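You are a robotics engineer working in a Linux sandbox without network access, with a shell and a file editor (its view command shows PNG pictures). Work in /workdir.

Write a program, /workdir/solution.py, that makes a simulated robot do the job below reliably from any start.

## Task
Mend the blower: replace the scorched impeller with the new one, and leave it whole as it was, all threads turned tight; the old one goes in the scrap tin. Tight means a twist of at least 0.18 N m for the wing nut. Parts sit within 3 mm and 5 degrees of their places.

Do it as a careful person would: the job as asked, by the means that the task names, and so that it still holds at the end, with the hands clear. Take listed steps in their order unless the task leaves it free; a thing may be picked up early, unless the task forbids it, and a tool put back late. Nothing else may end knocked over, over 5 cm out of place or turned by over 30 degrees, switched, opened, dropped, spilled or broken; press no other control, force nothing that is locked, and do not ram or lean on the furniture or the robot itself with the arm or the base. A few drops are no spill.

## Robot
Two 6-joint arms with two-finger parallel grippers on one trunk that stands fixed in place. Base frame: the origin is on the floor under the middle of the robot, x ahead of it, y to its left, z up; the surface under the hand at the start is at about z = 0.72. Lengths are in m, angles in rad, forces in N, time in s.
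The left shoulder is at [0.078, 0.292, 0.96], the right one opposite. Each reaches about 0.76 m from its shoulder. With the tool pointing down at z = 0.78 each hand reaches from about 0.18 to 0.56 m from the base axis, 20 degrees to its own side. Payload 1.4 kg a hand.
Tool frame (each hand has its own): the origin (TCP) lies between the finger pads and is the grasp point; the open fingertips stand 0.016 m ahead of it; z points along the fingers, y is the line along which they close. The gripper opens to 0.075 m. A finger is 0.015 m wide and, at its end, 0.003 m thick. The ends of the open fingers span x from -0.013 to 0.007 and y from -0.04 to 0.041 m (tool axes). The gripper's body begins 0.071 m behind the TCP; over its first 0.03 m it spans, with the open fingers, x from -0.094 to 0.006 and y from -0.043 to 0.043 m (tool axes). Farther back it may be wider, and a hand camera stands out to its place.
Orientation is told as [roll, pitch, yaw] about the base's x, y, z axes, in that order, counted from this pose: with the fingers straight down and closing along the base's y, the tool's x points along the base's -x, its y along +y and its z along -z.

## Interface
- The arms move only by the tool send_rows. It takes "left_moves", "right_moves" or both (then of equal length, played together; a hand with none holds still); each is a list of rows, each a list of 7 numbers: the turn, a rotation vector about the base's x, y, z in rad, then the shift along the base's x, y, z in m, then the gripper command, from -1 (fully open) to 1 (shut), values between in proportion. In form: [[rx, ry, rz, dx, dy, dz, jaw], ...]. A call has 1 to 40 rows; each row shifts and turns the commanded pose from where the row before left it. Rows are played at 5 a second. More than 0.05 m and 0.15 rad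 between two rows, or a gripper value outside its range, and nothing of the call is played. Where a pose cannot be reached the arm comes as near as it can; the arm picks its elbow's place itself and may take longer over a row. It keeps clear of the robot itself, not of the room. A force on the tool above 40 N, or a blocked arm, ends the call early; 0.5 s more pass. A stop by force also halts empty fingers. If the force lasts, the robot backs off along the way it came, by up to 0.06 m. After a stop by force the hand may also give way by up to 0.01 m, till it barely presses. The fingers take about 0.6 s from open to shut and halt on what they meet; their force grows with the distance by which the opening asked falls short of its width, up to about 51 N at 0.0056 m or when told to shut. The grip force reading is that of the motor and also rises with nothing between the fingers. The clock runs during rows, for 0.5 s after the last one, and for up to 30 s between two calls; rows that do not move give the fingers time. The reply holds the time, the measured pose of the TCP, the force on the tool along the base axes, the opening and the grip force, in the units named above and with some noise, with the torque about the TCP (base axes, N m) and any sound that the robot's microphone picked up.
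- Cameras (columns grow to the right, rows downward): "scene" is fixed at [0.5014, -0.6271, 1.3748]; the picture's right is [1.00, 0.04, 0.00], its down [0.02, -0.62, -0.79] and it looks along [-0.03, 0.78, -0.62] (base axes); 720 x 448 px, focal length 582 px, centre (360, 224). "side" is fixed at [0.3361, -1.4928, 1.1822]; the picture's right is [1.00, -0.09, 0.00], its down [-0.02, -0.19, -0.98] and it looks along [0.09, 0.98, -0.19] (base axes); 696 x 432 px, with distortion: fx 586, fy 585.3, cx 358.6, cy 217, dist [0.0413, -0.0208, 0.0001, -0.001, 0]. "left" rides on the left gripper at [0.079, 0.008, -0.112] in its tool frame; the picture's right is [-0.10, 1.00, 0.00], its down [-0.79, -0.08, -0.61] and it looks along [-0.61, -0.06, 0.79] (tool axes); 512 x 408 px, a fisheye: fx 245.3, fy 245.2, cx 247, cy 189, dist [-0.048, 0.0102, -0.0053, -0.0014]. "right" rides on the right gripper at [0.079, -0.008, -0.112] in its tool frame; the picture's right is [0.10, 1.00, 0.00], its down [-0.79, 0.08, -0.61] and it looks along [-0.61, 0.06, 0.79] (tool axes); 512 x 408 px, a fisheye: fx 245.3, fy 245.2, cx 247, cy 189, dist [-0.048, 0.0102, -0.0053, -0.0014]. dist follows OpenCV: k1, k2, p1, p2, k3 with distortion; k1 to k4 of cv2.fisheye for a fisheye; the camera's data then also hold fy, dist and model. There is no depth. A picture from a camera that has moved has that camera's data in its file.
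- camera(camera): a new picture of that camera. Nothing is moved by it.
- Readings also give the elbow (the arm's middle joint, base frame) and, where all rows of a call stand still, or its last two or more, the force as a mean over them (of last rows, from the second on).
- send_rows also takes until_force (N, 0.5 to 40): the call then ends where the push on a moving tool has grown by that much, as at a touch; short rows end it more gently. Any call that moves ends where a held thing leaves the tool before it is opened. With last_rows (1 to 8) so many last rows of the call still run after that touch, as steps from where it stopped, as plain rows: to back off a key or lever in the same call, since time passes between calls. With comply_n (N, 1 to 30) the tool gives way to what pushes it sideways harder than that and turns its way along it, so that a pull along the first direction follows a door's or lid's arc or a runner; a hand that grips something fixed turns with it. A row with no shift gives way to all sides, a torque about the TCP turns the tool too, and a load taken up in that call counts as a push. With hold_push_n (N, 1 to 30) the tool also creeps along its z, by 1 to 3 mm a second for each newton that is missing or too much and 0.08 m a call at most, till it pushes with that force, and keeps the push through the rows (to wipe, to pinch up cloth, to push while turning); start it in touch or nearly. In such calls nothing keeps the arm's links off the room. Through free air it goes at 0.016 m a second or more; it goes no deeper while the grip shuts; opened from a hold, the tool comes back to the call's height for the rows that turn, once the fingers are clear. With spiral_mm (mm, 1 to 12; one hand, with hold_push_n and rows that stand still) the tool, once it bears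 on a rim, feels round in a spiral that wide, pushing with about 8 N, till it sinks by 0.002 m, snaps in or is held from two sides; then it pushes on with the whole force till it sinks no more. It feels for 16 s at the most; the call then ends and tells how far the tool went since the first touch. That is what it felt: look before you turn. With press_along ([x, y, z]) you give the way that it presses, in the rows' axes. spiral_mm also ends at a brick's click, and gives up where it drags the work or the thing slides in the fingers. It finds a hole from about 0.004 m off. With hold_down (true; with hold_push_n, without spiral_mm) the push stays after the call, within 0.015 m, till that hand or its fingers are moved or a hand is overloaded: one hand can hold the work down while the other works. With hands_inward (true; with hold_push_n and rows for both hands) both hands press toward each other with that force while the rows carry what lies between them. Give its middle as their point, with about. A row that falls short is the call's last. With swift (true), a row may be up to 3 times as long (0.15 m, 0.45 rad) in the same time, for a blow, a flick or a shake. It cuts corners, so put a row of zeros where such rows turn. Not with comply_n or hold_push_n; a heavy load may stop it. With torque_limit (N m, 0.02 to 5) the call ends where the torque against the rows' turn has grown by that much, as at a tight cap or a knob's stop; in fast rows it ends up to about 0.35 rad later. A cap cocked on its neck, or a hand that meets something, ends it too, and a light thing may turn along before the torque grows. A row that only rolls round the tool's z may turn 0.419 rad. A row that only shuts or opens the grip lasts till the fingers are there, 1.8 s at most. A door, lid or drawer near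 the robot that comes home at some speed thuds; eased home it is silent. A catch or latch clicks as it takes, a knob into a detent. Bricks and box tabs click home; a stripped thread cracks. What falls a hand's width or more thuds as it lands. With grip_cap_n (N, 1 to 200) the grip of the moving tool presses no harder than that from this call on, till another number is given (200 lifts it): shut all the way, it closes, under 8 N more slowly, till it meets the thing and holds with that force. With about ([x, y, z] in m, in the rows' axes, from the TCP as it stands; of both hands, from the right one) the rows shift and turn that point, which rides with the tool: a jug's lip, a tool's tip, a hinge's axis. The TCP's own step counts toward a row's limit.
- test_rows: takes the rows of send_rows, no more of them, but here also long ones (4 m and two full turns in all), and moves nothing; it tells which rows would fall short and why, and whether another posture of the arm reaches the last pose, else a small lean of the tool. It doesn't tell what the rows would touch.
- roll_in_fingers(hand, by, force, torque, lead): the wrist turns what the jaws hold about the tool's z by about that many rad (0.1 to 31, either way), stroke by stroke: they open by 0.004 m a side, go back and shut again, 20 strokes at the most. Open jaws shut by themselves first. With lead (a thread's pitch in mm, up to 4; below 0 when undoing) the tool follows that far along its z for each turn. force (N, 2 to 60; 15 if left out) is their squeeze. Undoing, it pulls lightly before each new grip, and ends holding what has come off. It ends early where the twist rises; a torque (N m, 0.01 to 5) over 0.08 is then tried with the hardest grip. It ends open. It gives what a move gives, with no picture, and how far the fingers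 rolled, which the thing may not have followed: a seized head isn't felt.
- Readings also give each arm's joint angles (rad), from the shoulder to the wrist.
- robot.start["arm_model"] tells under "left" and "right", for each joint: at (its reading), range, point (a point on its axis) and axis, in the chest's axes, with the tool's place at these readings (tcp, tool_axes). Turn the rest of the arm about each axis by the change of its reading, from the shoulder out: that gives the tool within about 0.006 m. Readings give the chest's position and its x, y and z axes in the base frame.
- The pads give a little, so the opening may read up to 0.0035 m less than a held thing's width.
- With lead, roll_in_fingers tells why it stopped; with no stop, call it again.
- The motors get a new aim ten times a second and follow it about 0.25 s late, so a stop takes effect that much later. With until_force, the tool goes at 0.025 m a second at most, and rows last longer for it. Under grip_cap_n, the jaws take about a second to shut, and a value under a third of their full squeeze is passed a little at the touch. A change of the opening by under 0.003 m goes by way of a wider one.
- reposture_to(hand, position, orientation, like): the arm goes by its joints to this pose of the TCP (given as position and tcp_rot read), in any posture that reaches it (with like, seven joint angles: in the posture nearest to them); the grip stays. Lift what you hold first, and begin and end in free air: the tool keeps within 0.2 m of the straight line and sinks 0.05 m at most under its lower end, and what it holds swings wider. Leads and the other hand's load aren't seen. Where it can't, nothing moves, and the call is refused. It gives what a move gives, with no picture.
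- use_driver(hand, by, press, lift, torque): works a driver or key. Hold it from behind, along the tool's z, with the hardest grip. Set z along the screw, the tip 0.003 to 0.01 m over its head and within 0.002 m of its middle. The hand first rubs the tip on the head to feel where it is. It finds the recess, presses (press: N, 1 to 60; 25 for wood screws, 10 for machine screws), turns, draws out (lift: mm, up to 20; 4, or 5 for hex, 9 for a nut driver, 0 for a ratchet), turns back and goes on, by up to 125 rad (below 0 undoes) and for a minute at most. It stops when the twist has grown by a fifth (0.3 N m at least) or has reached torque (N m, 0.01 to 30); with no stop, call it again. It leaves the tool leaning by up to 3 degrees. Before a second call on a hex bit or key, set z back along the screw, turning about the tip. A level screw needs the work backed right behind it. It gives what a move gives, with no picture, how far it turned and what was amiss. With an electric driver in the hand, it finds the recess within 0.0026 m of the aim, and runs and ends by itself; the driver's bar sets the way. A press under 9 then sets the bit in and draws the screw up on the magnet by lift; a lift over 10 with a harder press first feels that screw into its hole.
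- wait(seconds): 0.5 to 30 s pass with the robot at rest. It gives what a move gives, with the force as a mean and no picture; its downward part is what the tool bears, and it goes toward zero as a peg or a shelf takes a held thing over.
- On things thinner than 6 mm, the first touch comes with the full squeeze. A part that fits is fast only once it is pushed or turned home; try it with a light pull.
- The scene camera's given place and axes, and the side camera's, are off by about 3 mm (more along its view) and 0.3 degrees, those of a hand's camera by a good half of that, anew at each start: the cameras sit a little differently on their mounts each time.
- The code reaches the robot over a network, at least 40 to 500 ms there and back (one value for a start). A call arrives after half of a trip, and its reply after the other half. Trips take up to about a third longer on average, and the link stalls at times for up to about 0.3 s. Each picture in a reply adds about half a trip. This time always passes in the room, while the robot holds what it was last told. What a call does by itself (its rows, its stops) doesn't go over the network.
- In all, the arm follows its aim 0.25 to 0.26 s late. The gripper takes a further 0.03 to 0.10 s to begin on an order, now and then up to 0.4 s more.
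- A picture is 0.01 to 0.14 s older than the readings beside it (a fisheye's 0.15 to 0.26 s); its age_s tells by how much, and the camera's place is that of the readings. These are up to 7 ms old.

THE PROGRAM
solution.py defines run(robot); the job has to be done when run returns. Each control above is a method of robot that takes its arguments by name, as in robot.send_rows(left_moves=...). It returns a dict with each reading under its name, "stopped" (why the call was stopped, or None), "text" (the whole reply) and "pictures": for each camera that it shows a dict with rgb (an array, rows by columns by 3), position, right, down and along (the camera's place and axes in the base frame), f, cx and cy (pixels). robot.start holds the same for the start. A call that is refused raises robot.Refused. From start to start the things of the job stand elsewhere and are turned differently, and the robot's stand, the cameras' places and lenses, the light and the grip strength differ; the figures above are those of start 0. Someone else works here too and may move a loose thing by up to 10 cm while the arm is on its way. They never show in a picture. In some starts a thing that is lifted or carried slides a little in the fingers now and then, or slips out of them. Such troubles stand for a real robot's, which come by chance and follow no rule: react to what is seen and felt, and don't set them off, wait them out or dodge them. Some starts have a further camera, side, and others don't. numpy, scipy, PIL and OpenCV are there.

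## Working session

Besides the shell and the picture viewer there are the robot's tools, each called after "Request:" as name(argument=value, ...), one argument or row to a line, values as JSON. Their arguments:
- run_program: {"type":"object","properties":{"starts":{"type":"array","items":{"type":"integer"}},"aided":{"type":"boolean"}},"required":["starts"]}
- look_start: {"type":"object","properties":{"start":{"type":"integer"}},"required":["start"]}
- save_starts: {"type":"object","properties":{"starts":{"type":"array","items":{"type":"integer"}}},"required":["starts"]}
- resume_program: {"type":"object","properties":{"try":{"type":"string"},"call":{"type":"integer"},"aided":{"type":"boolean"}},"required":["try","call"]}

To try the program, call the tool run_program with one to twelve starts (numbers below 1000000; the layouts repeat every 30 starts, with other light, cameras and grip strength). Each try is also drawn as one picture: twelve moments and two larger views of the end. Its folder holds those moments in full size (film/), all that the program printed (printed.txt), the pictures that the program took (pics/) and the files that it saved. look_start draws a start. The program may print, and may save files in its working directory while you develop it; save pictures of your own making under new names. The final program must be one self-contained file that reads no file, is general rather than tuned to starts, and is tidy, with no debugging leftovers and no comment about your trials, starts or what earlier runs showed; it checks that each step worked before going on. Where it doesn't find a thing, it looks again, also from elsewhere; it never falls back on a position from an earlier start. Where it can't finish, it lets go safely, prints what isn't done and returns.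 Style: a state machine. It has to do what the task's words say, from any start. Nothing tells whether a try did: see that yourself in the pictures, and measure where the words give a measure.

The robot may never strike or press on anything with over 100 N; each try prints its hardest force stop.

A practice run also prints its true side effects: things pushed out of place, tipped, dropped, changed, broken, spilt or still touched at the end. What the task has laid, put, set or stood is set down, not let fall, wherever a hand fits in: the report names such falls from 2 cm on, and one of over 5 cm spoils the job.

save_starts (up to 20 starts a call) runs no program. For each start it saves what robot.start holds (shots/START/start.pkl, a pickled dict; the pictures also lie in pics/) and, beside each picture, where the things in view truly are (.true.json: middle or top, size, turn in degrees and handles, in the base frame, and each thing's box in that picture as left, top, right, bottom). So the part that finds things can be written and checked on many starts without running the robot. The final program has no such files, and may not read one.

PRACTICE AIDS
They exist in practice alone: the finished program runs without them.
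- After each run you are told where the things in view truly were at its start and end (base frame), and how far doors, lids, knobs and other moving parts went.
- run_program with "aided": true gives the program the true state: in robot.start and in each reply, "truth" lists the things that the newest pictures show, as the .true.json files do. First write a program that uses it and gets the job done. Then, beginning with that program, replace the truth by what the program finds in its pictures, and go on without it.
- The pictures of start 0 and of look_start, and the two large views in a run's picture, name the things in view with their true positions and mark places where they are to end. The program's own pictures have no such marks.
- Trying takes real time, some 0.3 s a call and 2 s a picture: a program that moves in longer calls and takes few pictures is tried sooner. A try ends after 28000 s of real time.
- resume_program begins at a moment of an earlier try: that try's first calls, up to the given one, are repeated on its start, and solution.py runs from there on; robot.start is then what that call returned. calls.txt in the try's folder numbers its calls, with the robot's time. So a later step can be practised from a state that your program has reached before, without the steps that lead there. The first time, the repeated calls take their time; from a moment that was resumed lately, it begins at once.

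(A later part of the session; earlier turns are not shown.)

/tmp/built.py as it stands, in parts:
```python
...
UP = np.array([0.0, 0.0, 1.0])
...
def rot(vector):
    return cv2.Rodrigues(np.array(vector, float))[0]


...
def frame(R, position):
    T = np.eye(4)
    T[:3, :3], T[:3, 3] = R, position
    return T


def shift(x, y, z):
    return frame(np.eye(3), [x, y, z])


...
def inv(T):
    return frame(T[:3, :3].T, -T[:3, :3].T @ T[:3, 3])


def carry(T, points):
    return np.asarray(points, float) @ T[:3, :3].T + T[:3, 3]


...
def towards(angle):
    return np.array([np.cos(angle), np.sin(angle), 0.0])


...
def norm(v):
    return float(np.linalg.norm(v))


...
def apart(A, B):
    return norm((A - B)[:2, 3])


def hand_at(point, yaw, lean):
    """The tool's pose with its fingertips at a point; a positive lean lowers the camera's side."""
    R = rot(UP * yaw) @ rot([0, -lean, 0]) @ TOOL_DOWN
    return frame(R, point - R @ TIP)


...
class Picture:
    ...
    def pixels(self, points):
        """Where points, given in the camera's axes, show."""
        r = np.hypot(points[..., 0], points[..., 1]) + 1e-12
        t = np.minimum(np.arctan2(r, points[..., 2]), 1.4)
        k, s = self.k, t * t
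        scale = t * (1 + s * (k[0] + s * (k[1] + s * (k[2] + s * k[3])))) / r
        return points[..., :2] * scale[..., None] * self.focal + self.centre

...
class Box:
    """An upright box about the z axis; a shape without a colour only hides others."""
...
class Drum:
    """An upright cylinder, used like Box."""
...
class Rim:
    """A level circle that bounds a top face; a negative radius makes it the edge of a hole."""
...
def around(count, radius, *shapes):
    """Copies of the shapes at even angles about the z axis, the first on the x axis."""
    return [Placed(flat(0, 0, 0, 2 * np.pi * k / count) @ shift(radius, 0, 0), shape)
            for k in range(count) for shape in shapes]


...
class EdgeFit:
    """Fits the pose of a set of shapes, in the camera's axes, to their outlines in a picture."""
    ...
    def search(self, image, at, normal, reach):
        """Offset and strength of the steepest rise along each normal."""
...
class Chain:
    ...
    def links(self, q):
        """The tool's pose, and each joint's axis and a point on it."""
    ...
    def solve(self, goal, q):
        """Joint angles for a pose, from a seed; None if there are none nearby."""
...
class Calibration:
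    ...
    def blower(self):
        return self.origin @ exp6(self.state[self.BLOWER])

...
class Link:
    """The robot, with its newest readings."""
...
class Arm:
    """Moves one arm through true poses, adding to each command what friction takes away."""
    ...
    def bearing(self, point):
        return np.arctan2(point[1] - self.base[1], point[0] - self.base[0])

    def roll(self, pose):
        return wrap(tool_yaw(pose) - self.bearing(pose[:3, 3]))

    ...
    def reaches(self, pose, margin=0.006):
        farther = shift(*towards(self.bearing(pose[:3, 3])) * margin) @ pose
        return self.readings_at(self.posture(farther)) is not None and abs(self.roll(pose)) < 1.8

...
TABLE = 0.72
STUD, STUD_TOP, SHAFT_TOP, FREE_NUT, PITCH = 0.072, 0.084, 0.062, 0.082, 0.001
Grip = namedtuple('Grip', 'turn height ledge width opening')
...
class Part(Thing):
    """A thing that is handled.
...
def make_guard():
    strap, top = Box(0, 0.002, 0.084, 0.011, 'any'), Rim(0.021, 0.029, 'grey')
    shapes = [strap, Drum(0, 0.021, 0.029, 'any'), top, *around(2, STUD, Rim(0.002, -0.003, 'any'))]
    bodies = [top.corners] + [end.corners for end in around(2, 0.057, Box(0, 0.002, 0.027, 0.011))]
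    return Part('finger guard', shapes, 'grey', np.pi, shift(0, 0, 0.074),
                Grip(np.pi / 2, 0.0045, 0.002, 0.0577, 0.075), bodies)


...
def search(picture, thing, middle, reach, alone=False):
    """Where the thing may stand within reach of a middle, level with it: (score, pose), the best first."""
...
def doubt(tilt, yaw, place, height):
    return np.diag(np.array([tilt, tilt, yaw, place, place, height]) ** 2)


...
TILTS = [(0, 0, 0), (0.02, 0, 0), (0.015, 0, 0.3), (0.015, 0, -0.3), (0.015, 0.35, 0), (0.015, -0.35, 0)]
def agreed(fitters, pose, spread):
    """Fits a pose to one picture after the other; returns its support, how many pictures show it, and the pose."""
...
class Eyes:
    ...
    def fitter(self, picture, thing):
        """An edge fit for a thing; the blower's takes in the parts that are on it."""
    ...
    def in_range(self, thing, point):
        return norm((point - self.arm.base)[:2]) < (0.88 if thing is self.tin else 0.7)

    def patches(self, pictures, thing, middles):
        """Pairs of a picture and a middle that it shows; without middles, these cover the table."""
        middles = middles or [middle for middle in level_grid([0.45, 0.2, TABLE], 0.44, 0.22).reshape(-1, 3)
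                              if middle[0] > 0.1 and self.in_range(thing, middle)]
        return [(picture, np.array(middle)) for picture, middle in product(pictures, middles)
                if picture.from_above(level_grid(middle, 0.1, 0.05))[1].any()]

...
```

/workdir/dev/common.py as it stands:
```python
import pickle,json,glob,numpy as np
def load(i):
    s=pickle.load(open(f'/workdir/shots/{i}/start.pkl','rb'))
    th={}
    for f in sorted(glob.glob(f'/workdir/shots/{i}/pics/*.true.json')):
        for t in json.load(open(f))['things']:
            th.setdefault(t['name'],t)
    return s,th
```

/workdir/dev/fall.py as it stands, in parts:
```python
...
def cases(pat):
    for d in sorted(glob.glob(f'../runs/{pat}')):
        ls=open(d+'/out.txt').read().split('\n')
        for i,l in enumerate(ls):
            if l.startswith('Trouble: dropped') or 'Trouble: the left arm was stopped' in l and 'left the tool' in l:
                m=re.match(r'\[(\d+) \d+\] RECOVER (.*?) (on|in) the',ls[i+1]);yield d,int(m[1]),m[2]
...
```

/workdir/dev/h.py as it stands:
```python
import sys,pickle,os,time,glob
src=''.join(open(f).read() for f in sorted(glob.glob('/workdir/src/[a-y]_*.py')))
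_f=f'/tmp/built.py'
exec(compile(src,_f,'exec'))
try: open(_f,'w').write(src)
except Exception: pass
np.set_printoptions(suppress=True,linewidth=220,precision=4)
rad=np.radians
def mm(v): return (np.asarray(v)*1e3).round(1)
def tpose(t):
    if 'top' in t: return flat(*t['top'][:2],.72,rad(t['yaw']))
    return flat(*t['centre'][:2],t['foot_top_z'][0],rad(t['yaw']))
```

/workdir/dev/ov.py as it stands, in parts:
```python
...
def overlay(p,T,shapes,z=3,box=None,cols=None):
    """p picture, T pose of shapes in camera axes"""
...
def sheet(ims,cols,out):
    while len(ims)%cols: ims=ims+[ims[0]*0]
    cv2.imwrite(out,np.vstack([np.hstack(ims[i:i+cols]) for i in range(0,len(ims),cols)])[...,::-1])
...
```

```bash
cd /workdir/dev; cat > /tmp/k.py <<'E'
from h import *
from common import load
class Rob:
    class Refused(Exception): pass
    def __init__(s,start): s.start=start
for i in (0,7):
    s,th=load(i);link=Link(Rob(s));L,R=Arm(link,'left'),Arm(link,'right')
    print(L.base,R.base,L.chain.limits,R.chain.limits)
    for H in ([.30,.08,.95],[.30,.05,.95],[.32,.05,.93],[.28,.05,.95]):
        H=np.array(H);b=R.bearing(H);print('H',H,'r',norm((H-R.base)[:2]).__round__(3),norm((H-L.base)[:2]).__round__(3))
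        q=np.array([R.chain.axes[0,2]*b,.3,1.3,1.4,np.pi/2,0])
        for lean in np.linspace(0,np.pi/2,8): q=R.chain.solve(hand_at(H-.08*towards(b),b,lean),q)
        print(' back',q.round(2));q=R.chain.solve(hand_at(H,b,np.pi/2),q);print(' at  ',q.round(2),R.chain.links(q)[2][[2,3,4,5]].round(3).tolist())
        for sgn in (1,-1):
            P=H+sgn*.068*towards(b+np.pi/2)
            print(' left',sgn,[ (h,l) for h in (0,.11) for l in (0,.2,.4) if L.reaches(hand_at(P+h*UP,b-np.pi/2,l))],round(L.roll(hand_at(P,b-np.pi/2,0)),2))
        print(' drum',[(y,round(L.roll(hand_at(H,b+y,0)),2),h,l) for y in (0,np.pi) for h in (0,.06,.11) for l in (.2,.35,.5) if L.reaches(hand_at(H+h*UP,b+y,l))])
import json
ls=[]
for i in range(30):
    s,th=load(i)
    if 'leaflet' in th: ls.append(th['leaflet']['centre'][:2]+[th['leaflet']['yaw']]+th['blue fan cover']['centre'][:2])
print(np.array(ls).round(2).tolist())
E
cp /tmp/k.py k_.py; python k_.py; rm k_.py
```

```text
[0.0599 0.3001 0.    ] [ 0.0597 -0.2999  0.    ] [[-2.5831 -1.5359  0.0349 -1.5359  0.0349 -2.0595]
 [ 3.0194  2.0595  3.0543  1.5359  3.1067  2.0595]] [[-2.5831 -1.5359  0.0349 -1.5359  0.0349 -2.0595]
 [ 3.0194  2.0595  3.0543  1.5359  3.1067  2.0595]]
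H [0.3  0.08 0.95] r 0.45 0.326
 back [ 1.01 -0.06  3.   -1.37  1.57 -0.  ]
 at   [ 1.01  0.21  2.68 -1.32  1.57 -0.  ] [[0.1, -0.237, 1.218], [0.163, -0.137, 0.996], [0.203, -0.074, 1.035], [0.221, -0.044, 0.996]]
 left 1 [(0, 0), (0, 0.2), (0, 0.4), (0.11, 0.4)] 0.22
 left -1 [(0, 0.2), (0, 0.4), (0.11, 0.4)] 0.15
 drum [(0, np.float64(1.74), 0, 0.2), (0, np.float64(1.74), 0, 0.35), (0, np.float64(1.74), 0, 0.5), (3.141592653589793, np.float64(-1.39), 0, 0.2), (3.141592653589793, np.float64(-1.39), 0, 0.35), (3.141592653589793, np.float64(-1.39), 0, 0.5), (3.141592653589793, np.float64(-1.39), 0.06, 0.2), (3.141592653589793, np.float64(-1.39), 0.06, 0.35), (3.141592653589793, np.float64(-1.39), 0.06, 0.5)]
H [0.3  0.05 0.95] r 0.424 0.347
 back [ 0.97 -0.18  3.09 -1.33  1.57 -0.  ]
 at   [ 0.97  0.14  2.78 -1.35  1.57 -0.  ] [[0.091, -0.254, 1.222], [0.155, -0.161, 0.996], [0.197, -0.1, 1.035], [0.217, -0.071, 0.996]]
 left 1 [(0, 0), (0, 0.2), (0, 0.4), (0.11, 0.4)] 0.25
 left -1 [(0, 0.2), (0, 0.4), (0.11, 0.4)] 0.17
 drum [(0, np.float64(1.77), 0, 0.2), (0, np.float64(1.77), 0, 0.35), (0, np.float64(1.77), 0, 0.5), (3.141592653589793, np.float64(-1.36), 0, 0.2), (3.141592653589793, np.float64(-1.36), 0, 0.35), (3.141592653589793, np.float64(-1.36), 0, 0.5), (3.141592653589793, np.float64(-1.36), 0.06, 0.35), (3.141592653589793, np.float64(-1.36), 0.06, 0.5)]
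H [0.32 0.05 0.93] r 0.436 0.361
 back [ 0.93  0.11  3.07 -1.61  1.57 -0.  ]
 at   [ 0.93  0.29  2.75 -1.47  1.57 -0.  ] [[0.116, -0.224, 1.213], [0.167, -0.156, 0.976], [0.211, -0.096, 1.015], [0.232, -0.068, 0.976]]
 left 1 [(0, 0), (0, 0.2), (0, 0.4), (0.11, 0.2), (0.11, 0.4)] 0.15
 left -1 [(0, 0.2), (0, 0.4), (0.11, 0.4)] 0.11
 drum [(0, np.float64(1.69), 0, 0.2), (0, np.float64(1.69), 0, 0.35), (0, np.float64(1.69), 0, 0.5), (3.141592653589793, np.float64(-1.44), 0, 0.2), (3.141592653589793, np.float64(-1.44), 0, 0.35), (3.141592653589793, np.float64(-1.44), 0, 0.5), (3.141592653589793, np.float64(-1.44), 0.06, 0.2), (3.141592653589793, np.float64(-1.44), 0.06, 0.35), (3.141592653589793, np.float64(-1.44), 0.06, 0.5)]
H [0.28 0.05 0.95] r 0.413 0.333
 back [ 1.01 -0.25  3.12 -1.3   1.57 -0.  ]
 at   [ 1.01  0.1   2.83 -1.36  1.57 -0.  ] [[0.085, -0.26, 1.223], [0.143, -0.167, 0.996], [0.183, -0.104, 1.035], [0.202, -0.074, 0.996]]
 left 1 [(0, 0), (0, 0.2), (0, 0.4), (0.11, 0.4)] 0.36
 left -1 [(0, 0.2), (0, 0.4), (0.11, 0.4)] 0.24
 drum [(3.141592653589793, np.float64(-1.28), 0, 0.2), (3.141592653589793, np.float64(-1.28), 0, 0.35), (3.141592653589793, np.float64(-1.28), 0, 0.5), (3.141592653589793, np.float64(-1.28), 0.06, 0.2), (3.141592653589793, np.float64(-1.28), 0.06, 0.35), (3.141592653589793, np.float64(-1.28), 0.06, 0.5)]
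[0.0601 0.3    0.    ] [ 0.0601 -0.3     0.    ] [[-2.5831 -1.5359  0.0349 -1.5359  0.0349 -2.0595]
 [ 3.0194  2.0595  3.0543  1.5359  3.1067  2.0595]] [[-2.5831 -1.5359  0.0349 -1.5359  0.0349 -2.0595]
 [ 3.0194  2.0595  3.0543  1.5359  3.1067  2.0595]]
H [0.3  0.08 0.95] r 0.449 0.326
 back [ 1.01 -0.05  3.   -1.37  1.57 -0.  ]
 at   [ 1.01  0.21  2.69 -1.32  1.57 -0.  ] [[0.1, -0.237, 1.218], [0.163, -0.137, 0.995], [0.203, -0.074, 1.035], [0.222, -0.044, 0.995]]
 left 1 [(0, 0), (0, 0.2), (0, 0.4), (0.11, 0.4)] 0.22
 left -1 [(0, 0.2), (0, 0.4), (0.11, 0.4)] 0.15
 drum [(0, np.float64(1.75), 0, 0.2), (0, np.float64(1.75), 0, 0.35), (0, np.float64(1.75), 0, 0.5), (3.141592653589793, np.float64(-1.39), 0, 0.2), (3.141592653589793, np.float64(-1.39), 0, 0.35), (3.141592653589793, np.float64(-1.39), 0, 0.5), (3.141592653589793, np.float64(-1.39), 0.06, 0.2), (3.141592653589793, np.float64(-1.39), 0.06, 0.35), (3.141592653589793, np.float64(-1.39), 0.06, 0.5)]
H [0.3  0.05 0.95] r 0.424 0.346
 back [ 0.97 -0.18  3.09 -1.34  1.57 -0.  ]
 at   [ 0.97  0.14  2.79 -1.35  1.57 -0.  ] [[0.092, -0.254, 1.222], [0.155, -0.161, 0.995], [0.197, -0.1, 1.035], [0.217, -0.071, 0.995]]
 left 1 [(0, 0), (0, 0.2), (0, 0.4), (0.11, 0.4)] 0.25
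 left -1 [(0, 0.2), (0, 0.4), (0.11, 0.4)] 0.17
 drum [(0, np.float64(1.77), 0, 0.2), (0, np.float64(1.77), 0, 0.35), (0, np.float64(1.77), 0, 0.5), (3.141592653589793, np.float64(-1.36), 0, 0.2), (3.141592653589793, np.float64(-1.36), 0, 0.35), (3.141592653589793, np.float64(-1.36), 0, 0.5), (3.141592653589793, np.float64(-1.36), 0.06, 0.35), (3.141592653589793, np.float64(-1.36), 0.06, 0.5)]
H [0.32 0.05 0.93] r 0.436 0.361
 back [ 0.93  0.11  3.07 -1.61  1.57 -0.  ]
 at   [ 0.93  0.29  2.75 -1.47  1.57 -0.  ] [[0.117, -0.224, 1.213], [0.167, -0.156, 0.975], [0.211, -0.096, 1.015], [0.232, -0.068, 0.975]]
 left 1 [(0, 0), (0, 0.2), (0, 0.4), (0.11, 0.2), (0.11, 0.4)] 0.16
 left -1 [(0, 0.2), (0, 0.4), (0.11, 0.4)] 0.11
 drum [(0, np.float64(1.69), 0, 0.2), (0, np.float64(1.69), 0, 0.35), (0, np.float64(1.69), 0, 0.5), (3.141592653589793, np.float64(-1.44), 0, 0.2), (3.141592653589793, np.float64(-1.44), 0, 0.35), (3.141592653589793, np.float64(-1.44), 0, 0.5), (3.141592653589793, np.float64(-1.44), 0.06, 0.2), (3.141592653589793, np.float64(-1.44), 0.06, 0.35), (3.141592653589793, np.float64(-1.44), 0.06, 0.5)]
H [0.28 0.05 0.95] r 0.413 0.333
 back [ 1.01 -0.25  3.13 -1.3   1.57 -0.  ]
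 at   [ 1.01  0.1   2.83 -1.36  1.57 -0.  ] [[0.085, -0.26, 1.223], [0.144, -0.167, 0.995], [0.183, -0.104, 1.035], [0.202, -0.075, 0.995]]
 left 1 [(0, 0), (0, 0.2), (0, 0.4), (0.11, 0.4)] 0.36
 left -1 [(0, 0.2), (0, 0.4), (0.11, 0.4)] 0.24
 drum [(3.141592653589793, np.float64(-1.28), 0, 0.2), (3.141592653589793, np.float64(-1.28), 0, 0.35), (3.141592653589793, np.float64(-1.28), 0, 0.5), (3.141592653589793, np.float64(-1.28), 0.06, 0.2), (3.141592653589793, np.float64(-1.28), 0.06, 0.35), (3.141592653589793, np.float64(-1.28), 0.06, 0.5)]
[[0.66, 0.3, -43.0, 0.42, 0.04], [0.65, 0.3, -46.0, 0.36, 0.1], [0.65, 0.45, -48.0, 0.48, 0.17], [0.64, 0.44, -35.0, 0.5, 0.19], [0.64, 0.33, -35.0, 0.39, 0.05], [0.6, 0.37, -37.0, 0.34, 0.06], [0.6, 0.37, -53.0, 0.38, 0.05], [0.57, 0.45, -45.0, 0.37, 0.1], [0.68, 0.23, -46.0, 0.4, 0.02], [0.65, 0.29, -51.0, 0.43, 0.1], [0.69, 0.19, -49.0, 0.41, 0.02], [0.7, 0.24, -49.0, 0.39, 0.0], [0.6, 0.34, -43.0, 0.39, 0.01], [0.64, 0.34, -52.0, 0.48, 0.12], [0.55, 0.38, -53.0, 0.39, 0.02], [0.63, 0.34, -42.0, 0.4, 0.13], [0.63, 0.25, -45.0, 0.42, 0.09], [0.58, 0.38, -45.0, 0.41, 0.04], [0.62, 0.35, -37.0, 0.43, 0.08], [0.62, 0.3, -45.0, 0.39, 0.1], [0.68, 0.32, -46.0, 0.4, 0.08]]
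```

```bash
cd /workdir/dev; cat > gf.py <<'E'
# guard landings of stress runs
from ov import *
import fall
def all_cases(pat='028_*'):
    for d,n,name in fall.cases(pat):
        if name=='finger guard': yield d,n
def get(d,n): return fall.load(d,n,'finger guard')
if __name__=='__main__':
    ims=[]
    for d,n in all_cases():
        job,part,P,t,c=get(d,n);print(d[-11:],n,len(P),t and (t['tilt'],t['centre'],t['foot_top_z']))
        if t and t['tilt']>2:
            for p in P[3:6][:2]:
                at=p.pixels(carry(inv(p.pose),c));ims.append(overlay(p,inv(p.pose)@shift(*c),[Rim(0,.001,'any')],380,(at[0]-85,at[1]-85,170)))
    sheet(ims,4,'/tmp/o.png')
E
python gf.py
```

```text
028_start30 420 6 (5, [0.412, 0.229, 0.737], [0.719, 0.755])
028_start31 371 6 (0, [0.418, 0.037, 0.804], [0.794, 0.815])
028_start32 329 6 (0, [0.336, 0.513, 0.73], [0.72, 0.741])
028_start33 420 6 (0, [0.477, 0.33, 0.73], [0.72, 0.741])
028_start34 332 6 (0, [0.299, 0.582, 0.73], [0.72, 0.741])
028_start35 434 6 (180, [0.314, 0.199, 0.73], [0.72, 0.741])
028_start36 309 6 (180, [0.377, 0.009, 0.73], [0.72, 0.741])
028_start37 311 6 (20, [0.327, 0.313, 0.748], [0.716, 0.779])
028_start38 317 6 (0, [0.34, 0.057, 0.804], [0.794, 0.815])
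028_start38 656 6 (0, [0.392, 0.208, 0.73], [0.72, 0.741])
028_start39 327 6 (11, [0.461, 0.182, 0.815], [0.789, 0.841])
028_start40 327 6 (0, [0.41, 0.203, 0.73], [0.72, 0.741])
028_start41 505 6 (180, [0.409, 0.19, 0.73], [0.72, 0.741])
```

View /tmp/o.png

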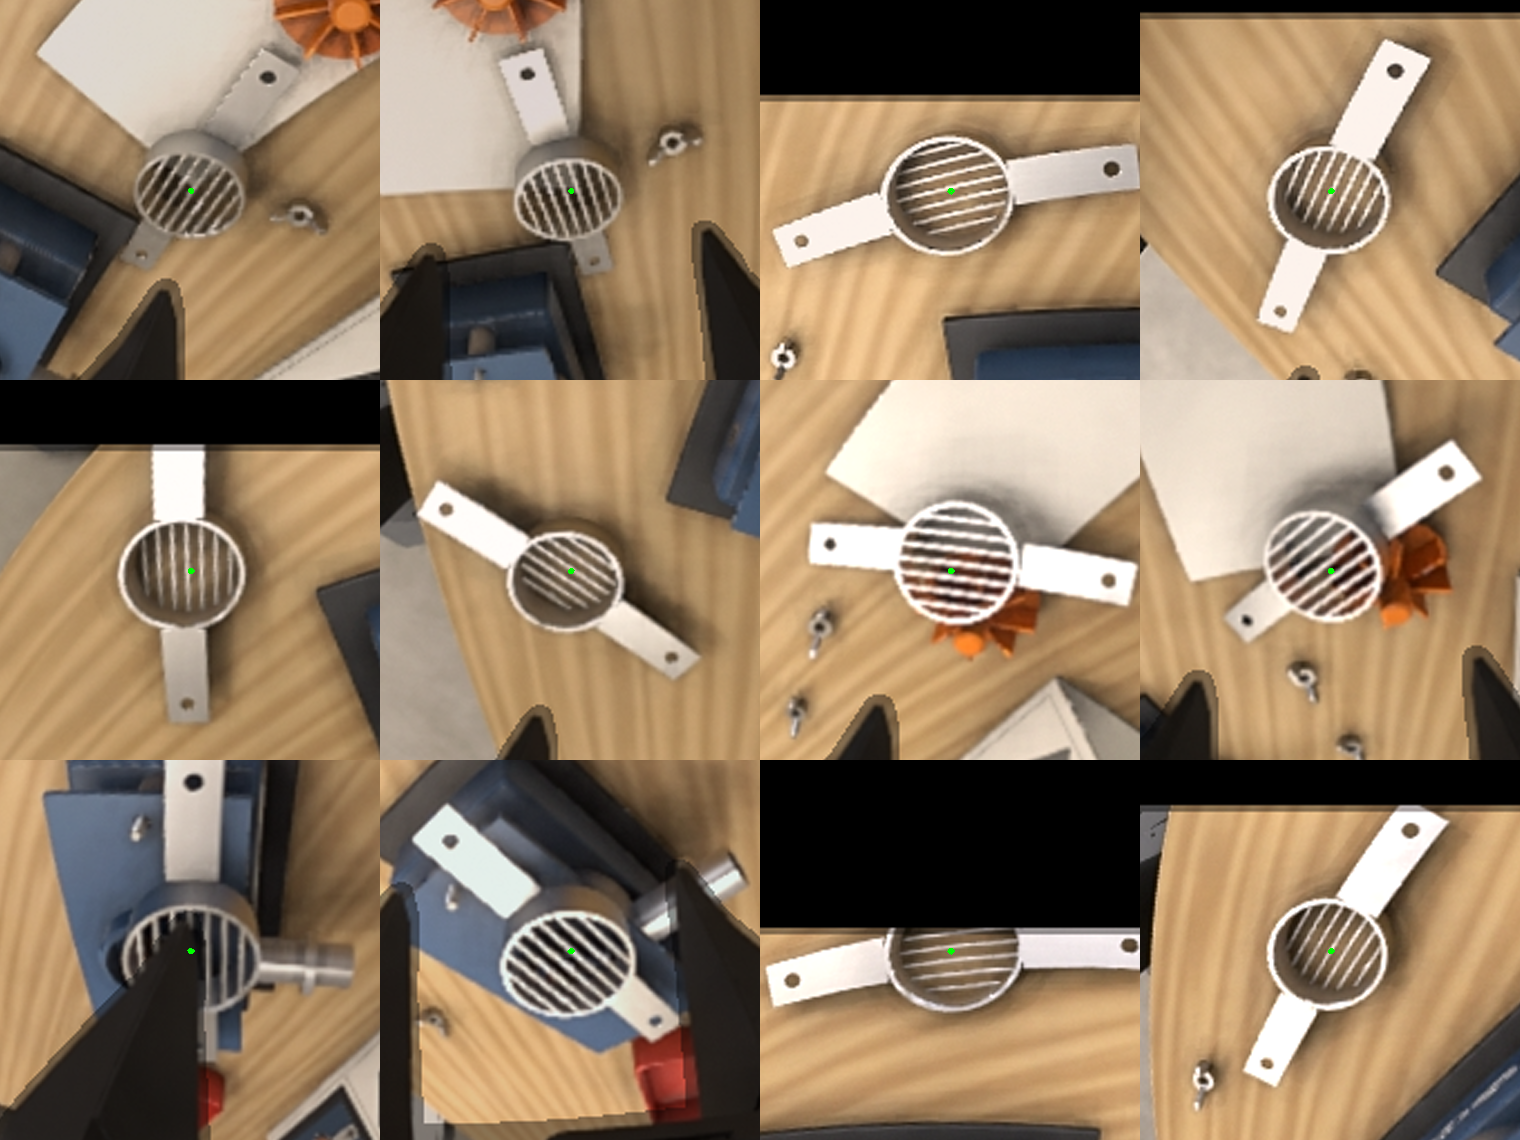

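```bash
cd /workdir/dev; cat > gt.py <<'E'
from gf import *
from multiprocessing import Pool
def upturned():
    ends=around(2,0.0565,Box(0.019,0.021,0.0275,0.011,'any'))
    top=Rim(0.021,0.029,'light')
    shapes=[*ends,Drum(0,0.0205,0.029),top,Rim(0.021,-0.027,'light'),*around(2,STUD,Rim(0.021,-0.003,'any'))]
    return Part('finger guard',shapes,'grey',np.pi,shift(0,0,.074),Grip(0,0,None,0,0),[top.corners]+[e.corners for e in ends])
def landings(self,pictures,part,middles=None):
    fitters, guesses = {picture: EdgeFit(picture, part.shapes) for picture in pictures}, []
    rough = [(score, pose, picture) for picture, middle in self.patches(pictures, part, middles)
             for score, pose in search(picture, part, middle, 0.15) if self.in_range(part, pose[:3, 3])]
    for (_, pose, picture), (rise, *tilt) in product(sorted(rough, key=first, reverse=True)[:10], TILTS):
        ray = (pose - picture.pose)[:3, 3]
        start = shift(*ray * rise / ray[2]) @ pose @ frame(rot([*tilt, 0]), 0)
        guesses.append(agreed([fitters[picture]], start, doubt(0.15, 0.1, 0.008, 0.012)) + (picture,))
    found = []
    for _, _, pose, picture in sorted(guesses, key=first, reverse=True)[:6]:
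        others = [fitter for fitter in fitters.values() if fitter.picture is not picture]
        found.append(agreed([fitters[picture]] + others, pose, doubt(0.08, 0.05, 0.005, 0.01)))
    return sorted(found, key=first, reverse=True),[round(r[0],2) for r in sorted(rough,key=first,reverse=True)[:4]]
def one(a):
    job,part,P,t,c=get(*a);e=job.eyes;t0=time.time()
    middles=[[*part.pose[:2,3],TABLE]]
    if apart(part.pose,e.blower.pose)<.2: middles.append(carry(e.blower.pose,.077*UP))
    s=f"{a[0][-2:]} tilt {t['tilt']}"
    for m in (make_guard(),upturned()):
        f,r=landings(e,P,m,middles)
        s+=f"\n    {r} "+' | '.join(f"{x[0]:.0f} v{x[1]} {err(m,x[2],t,c)}" for x in f[:2])
    return s+f' {time.time()-t0:.0f}s'
err=fall.err
if __name__=='__main__':
    with Pool(4) as p:
        for s in p.imap(one,list(all_cases())): print(s)
E
nproc; time python gt.py
```

```text
2
30 tilt 5
    [0.54, 0.51, 0.5, 0.49] 350 v5 err [-3.8  0.9 -0.3] slant 6/5 | 330 v4 err [-3.8  0.9 -0.3] slant 6/5
    [0.53, 0.52, 0.52, 0.51] 254 v5 err [-4.8  0.5  0.3] slant 7/5 | 250 v5 err [ 73.5 128.3 -21.1] slant 47/5 29s
31 tilt 0
    [0.76, 0.72, 0.68, 0.66] 397 v6 err [-0.7  0.   0.3] slant 3/0 | 389 v6 err [-0.7  0.1  0.2] slant 3/0
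    [0.66, 0.64, 0.64, 0.64] 362 v6 err [-1.6  0.2  1.3] slant 1/0 | 361 v6 err [-1.6  0.2  1.3] slant 1/0 34s
32 tilt 0
    [0.8, 0.77, 0.75, 0.71] 490 v4 err [-12.1   1.    0.7] slant 1/0 | 490 v4 err [-12.1   1.    0.7] slant 1/0
    [0.77, 0.73, 0.7, 0.56] 249 v3 err [-15.4   1.5 -20.4] slant 8/0 | 233 v3 err [ -7.2  -4.5 -21.7] slant 12/0 25s
33 tilt 0
    [0.86, 0.8, 0.76, 0.73] 522 v6 err [-2.8  3.5  1.5] slant 1/0 | 521 v6 err [-2.8  3.5  1.5] slant 1/0
    [0.8, 0.76, 0.76, 0.74] 302 v5 err [ -3.3   3.  -20.3] slant 10/0 | 289 v5 err [ -3.1   2.8 -21.1] slant 11/0 33s
34 tilt 0
    [0.74, 0.73, 0.7, 0.66] 378 v4 err [-5.4 -1.7  5.7] slant 1/0 | 378 v4 err [-5.4 -1.7  5.7] slant 1/0
    [0.74, 0.73, 0.7, 0.69] 225 v4 err [  5.4  -5.7 -13. ] slant 3/0 | 225 v4 err [  5.3  -5.7 -12.9] slant 3/0 17s
35 tilt 180
    [0.66, 0.66, 0.64, 0.63] 315 v5 err [-0.2 -0.3  7.6] slant 9/180 | 255 v4 err [-0.7 -2.7  1.5] slant 14/180
    [0.7, 0.69, 0.68, 0.67] 768 v5 err [-0.1  1.   0.9] slant 1/180 | 767 v5 err [-0.  1.  1.] slant 1/180 26s
36 tilt 180
    [0.67, 0.65, 0.61, 0.61] 198 v3 err [ 0.  -1.5  1.2] slant 15/180 | 197 v2 err [-0.1 -1.5  1.3] slant 15/180
    [0.76, 0.72, 0.72, 0.71] 757 v5 err [-1.4  0.2  2.2] slant 0/180 | 756 v5 err [-1.4  0.2  2.2] slant 0/180 27s
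37 tilt 20
    [0.51, 0.48, 0.47, 0.47] 436 v4 err [-5.9  4.2 -1.3] slant 17/20 | 436 v4 err [-5.9  4.2 -1.3] slant 17/20
    [0.53, 0.5, 0.49, 0.47] 334 v4 err [ -1.1   0.5 -19.4] slant 18/20 | 316 v4 err [ -2.3   1.6 -16.8] slant 18/20 27s
38 tilt 0
    [0.77, 0.69, 0.69, 0.68] 451 v6 err [-1.6 -2.1  0.6] slant 2/0 | 450 v6 err [-1.6 -2.2  0.5] slant 2/0
    [0.74, 0.74, 0.69, 0.67] 389 v6 err [ -1.2   0.7 -18. ] slant 2/0 | 388 v6 err [ -1.3   0.7 -17.8] slant 2/0 34s
38 tilt 0
    [0.81, 0.8, 0.78, 0.74] 547 v6 err [-1.5 -1.5  2.7] slant 0/0 | 547 v6 err [-1.5 -1.5  2.7] slant 0/0
    [0.75, 0.7, 0.7, 0.69] 302 v6 err [ -1.1  -2.  -17.5] slant 6/0 | 267 v5 err [ 2.   1.2 -3.6] slant 11/0 31s
39 tilt 11
    [0.65, 0.64, 0.61, 0.58] 550 v6 err [-1.2  0.8  0.4] slant 11/11 | 550 v6 err [-1.2  0.8  0.4] slant 11/11
    [0.79, 0.68, 0.64, 0.62] 399 v6 err [  0.5  -2.4 -18.9] slant 11/11 | 398 v6 err [  0.5  -2.4 -18.9] slant 11/11 31s
40 tilt 0
    [0.84, 0.77, 0.77, 0.72] 472 v5 err [-2.3  1.7  2.6] slant 1/0 | 468 v5 err [-2.3  1.7  2.5] slant 1/0
    [0.77, 0.77, 0.72, 0.72] 262 v4 err [ -0.1   5.2 -18.6] slant 8/0 | 255 v5 err [ -0.7   5.2 -17.6] slant 10/0 30s
41 tilt 180
    [0.73, 0.71, 0.64, 0.63] 342 v5 err [-1.2  1.6 11.9] slant 6/180 | 331 v5 err [ 1.4  6.7 11.1] slant 3/180
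    [0.77, 0.71, 0.71, 0.71] 690 v5 err [-1.   2.6  1.7] slant 0/180 | 689 v5 err [-1.   2.6  1.7] slant 0/180 19s
real	1m35.843s
user	2m59.481s
sys	0m6.637s
```

```bash
cd /workdir/runs; for s in 30 37 39; do echo == $s; awk '/DROP \(.finger/{f=1} f' 028_start$s/out.txt | grep -v "see " | cut -c1-150 | head -26; ls 028_start$s/ck | sort -n | tr '\n' ' '; done; for s in 35 36 41; do echo; echo $s;  ls 028_start$s/ck | sort -n | tr '\n' ' '; done
```

```text
== 30
[420 692]    DROP ('finger guard', 'on the table') tipB [214.2 -97.4 118.3]
Trouble: dropped.
[420 692] RECOVER finger guard on the table 8
[422 695] LOOK_AGAIN finger guard on the table 8
[446 737]    seek finger guard true [151.8 -71.8  -1. ] yaw -176 tilt 5 err [-1.1 -4.3 -0.1] -2deg slant 0.0
[446 737] TAKE finger guard on the table 8
[449 753]    find finger guard loose 5.0 true [151.8 -71.8  -1. ] yaw -176 tilt 5 err [ 3.3 -2.1  0.3] -5deg slant 0.0
Trouble: the finger guard is not where it was.
[451 755] RECOVER finger guard on the table 8
[453 760] LOOK_AGAIN finger guard on the table 8
[465 782]    seek finger guard true [151.8 -71.8  -1. ] yaw -176 tilt 5 err [ 3.7 -1.4  2.3] -2deg slant 0.0
[465 782] TAKE finger guard on the table 8
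[468 787]    find finger guard loose 1.8 true [151.8 -71.8  -1. ] yaw -176 tilt 5 err [3.8 0.3 2.1] -3deg slant 0.0
Trouble: the finger guard is not where it was.
[470 789] RECOVER finger guard on the table 8
[472 794] CALIBRATE finger guard on the table 8
[502 857]    met 0.5 miss [-0.2  0.3  8. ] F [-1.3, 0.8, 5.3]
[503 857]    feel corr [0. 0. 0.] seat [-1.9  0.7 -0.4  1.2 -1.3 -3.3]
[504 859] SURVEY finger guard on the table 8
[520 888]    spot fan cover [330. 430.] 4
[520 888] TAKE finger guard on the table 8
[523 894]    find finger guard loose 11.8 true [151.8 -71.8  -1. ] yaw -176 tilt 5 err [ 3.3 -3.3  2.1] -3deg slant 0.1
Trouble: the finger guard is not where it was.
[525 896] RECOVER finger guard on the table 8
[527 900] LOOK_AGAIN finger guard on the table 8
[539 923]    seek finger guard true [151.8 -71.8  -1. ] yaw -176 tilt 5 err [ 4.1 -3.2  2.7] -2deg slant 0.0
0.pkl 1.pkl 33.pkl 49.pkl 261.pkl 271.pkl 272.pkl 386.pkl 396.pkl 397.pkl 419.pkl 420.pkl 422.pkl 446.pkl 451.pkl 453.pkl 465.pkl 470.pkl 472.pkl 504.pkl 520.pkl 525.pkl 527.pkl 539.pkl 544.pkl 546.pkl 558.pkl 563.pkl 565.pkl 577.pkl 582.pkl 584.pkl == 37
[311 502]    DROP ('finger guard', 'on the table') tipB [ 174.9 -249.4  117.3]
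Trouble: dropped.
[311 502] RECOVER finger guard on the table 8
[313 504] LOOK_AGAIN finger guard on the table 8
[325 524]    seek finger guard true [ 154.  -223.6   -4. ] yaw -69 tilt 20 err [ 4.1 -5.5 12.9] -3deg slant 0.0
[325 524] TAKE finger guard on the table 8
Trouble: the finger guard is not where it was.
[328 530] RECOVER finger guard on the table 8
[330 533] LOOK_AGAIN finger guard on the table 8
[342 553]    seek finger guard true [ 154.  -223.6   -4. ] yaw -69 tilt 20 err [ 3.6 -5.8 15.6] -3deg slant 0.0
[342 553] TAKE finger guard on the table 8
[345 558]    find finger guard loose 213.2 true [ 154.  -223.6   -4. ] yaw -69 tilt 20 err [ -87.8 -198.3   12.9] -35deg slant 0.0
Trouble: the finger guard is out of reach.
[345 558] RECOVER finger guard on the table 8
[347 561] CALIBRATE finger guard on the table 8
[377 615]    met -0.3 miss [ 0.6 -0.5  6.9] F [-0.5, 0.1, 7.3]
[378 615]    feel corr [ 0.2 -0.1  1.1] seat [ 0.6 -0.2 -1.5  0.9 -1.6 -1.8]
[379 616] SURVEY finger guard on the table 8
[395 642]    spot fan cover [310. 570.] -43
[395 642] TAKE finger guard on the table 8
Trouble: the finger guard is out of reach.
[396 645] RECOVER finger guard on the table 8
[398 647] LOOK_AGAIN finger guard on the table 8
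[416 672]    seek finger guard true [ 154.  -223.6   -4. ] yaw -69 tilt 20 err [-4.  -5.8 12.7] -4deg slant 0.0
[416 672] TAKE finger guard on the table 8
Trouble: the finger guard is not where it was.
0.pkl 1.pkl 34.pkl 50.pkl 154.pkl 165.pkl 166.pkl 282.pkl 293.pkl 294.pkl 310.pkl 311.pkl 313.pkl 325.pkl 328.pkl 330.pkl 342.pkl 345.pkl 347.pkl 379.pkl 395.pkl 396.pkl 398.pkl 416.pkl 419.pkl 421.pkl 433.pkl 436.pkl 438.pkl 450.pkl 453.pkl 455.pkl == 39
[327 518]    DROP ('finger guard', 'on the table') tipB [ 73.6 -78.8 119.7]
Trouble: dropped.
[327 518] RECOVER finger guard on the table 8
[329 520] LOOK_AGAIN finger guard on the table 8
[341 541]    seek finger guard true [ 22.4 -23.3  69. ] yaw -180 tilt 11 err [-136.7  -62.7   15.7] -22deg slant 0.0
[341 541] TAKE finger guard on the table 8
Trouble: the finger guard is not where it was.
[344 547] RECOVER finger guard on the table 8
[346 550] LOOK_AGAIN finger guard on the table 8
[355 566]    > ['stops so far: 1, the hardest at 40 N', 'stopped in row 8 (left hand): the force on the tool passed its limit at 40 N (the readings ar
Trouble: the left arm was stopped: stopped in row 8 (left hand): the force on the tool passed its limit at 40 N (the readings are from after the stop)
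[355 566] RECOVER finger guard on the table 8
[356 567]    > ['stops so far: 1, the hardest at 40 N'] M [0.0, 0.09, -0.01] w 0.0747
[357 568]    > ['stops so far: 1, the hardest at 40 N'] M [-0.02, 0.02, -0.05] w 0.0747
[357 568] CALIBRATE finger guard on the table 8
[358 572]    > ['stops so far: 1, the hardest at 40 N'] M [-0.02, -0.03, -0.01] w 0.0747
[360 574]    > ['stops so far: 1, the hardest at 40 N'] M [0.02, 0.02, 0.0] w 0.0747
[362 576]    > ['stops so far: 1, the hardest at 40 N'] M [0.01, 0.01, -0.01] w 0.0747
[364 578]    > ['stops so far: 1, the hardest at 40 N'] M [0.02, -0.1, -0.05] w 0.0747
[366 580]    > ['stops so far: 1, the hardest at 40 N'] M [0.03, 0.02, -0.01] w 0.0747
[368 582]    > ['stops so far: 1, the hardest at 40 N'] M [0.06, 0.03, -0.02] w 0.0747
[370 597]    > ['stops so far: 1, the hardest at 40 N'] M [0.05, -0.02, 0.05] w 0.0747
[372 600]    > ['stops so far: 1, the hardest at 40 N'] M [0.03, 0.04, 0.01] w 0.0747
[374 604]    > ['stops so far: 1, the hardest at 40 N'] M [0.05, 0.0, 0.04] w 0.0747
[376 609]    > ['stops so far: 1, the hardest at 40 N'] M [-0.03, 0.05, -0.02] w 0.0747
[378 613]    > ['stops so far: 1, the hardest at 40 N'] M [0.02, 0.04, 0.04] w 0.0747
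0.pkl 1.pkl 33.pkl 49.pkl 171.pkl 180.pkl 181.pkl 296.pkl 308.pkl 309.pkl 326.pkl 327.pkl 329.pkl 341.pkl 344.pkl 346.pkl 355.pkl 357.pkl 390.pkl 406.pkl 409.pkl 
35
0.pkl 1.pkl 33.pkl 49.pkl 267.pkl 276.pkl 277.pkl 404.pkl 414.pkl 415.pkl 433.pkl 434.pkl 436.pkl 448.pkl 461.pkl 463.pkl 475.pkl 488.pkl 490.pkl 522.pkl 538.pkl 554.pkl 556.pkl 568.pkl 583.pkl 585.pkl 597.pkl 614.pkl 616.pkl 628.pkl 641.pkl 643.pkl 
36
0.pkl 1.pkl 34.pkl 50.pkl 161.pkl 172.pkl 173.pkl 278.pkl 289.pkl 290.pkl 308.pkl 309.pkl 311.pkl 323.pkl 341.pkl 343.pkl 355.pkl 369.pkl 371.pkl 404.pkl 420.pkl 434.pkl 436.pkl 448.pkl 460.pkl 462.pkl 474.pkl 489.pkl 491.pkl 503.pkl 519.pkl 521.pkl 
41
0.pkl 1.pkl 34.pkl 50.pkl 261.pkl 270.pkl 271.pkl 474.pkl 484.pkl 485.pkl 504.pkl 505.pkl 507.pkl 519.pkl 539.pkl 541.pkl 553.pkl 568.pkl 570.pkl 603.pkl 619.pkl 637.pkl 639.pkl 651.pkl 667.pkl 669.pkl 681.pkl 696.pkl 698.pkl 710.pkl 724.pkl 726.pkl 
```

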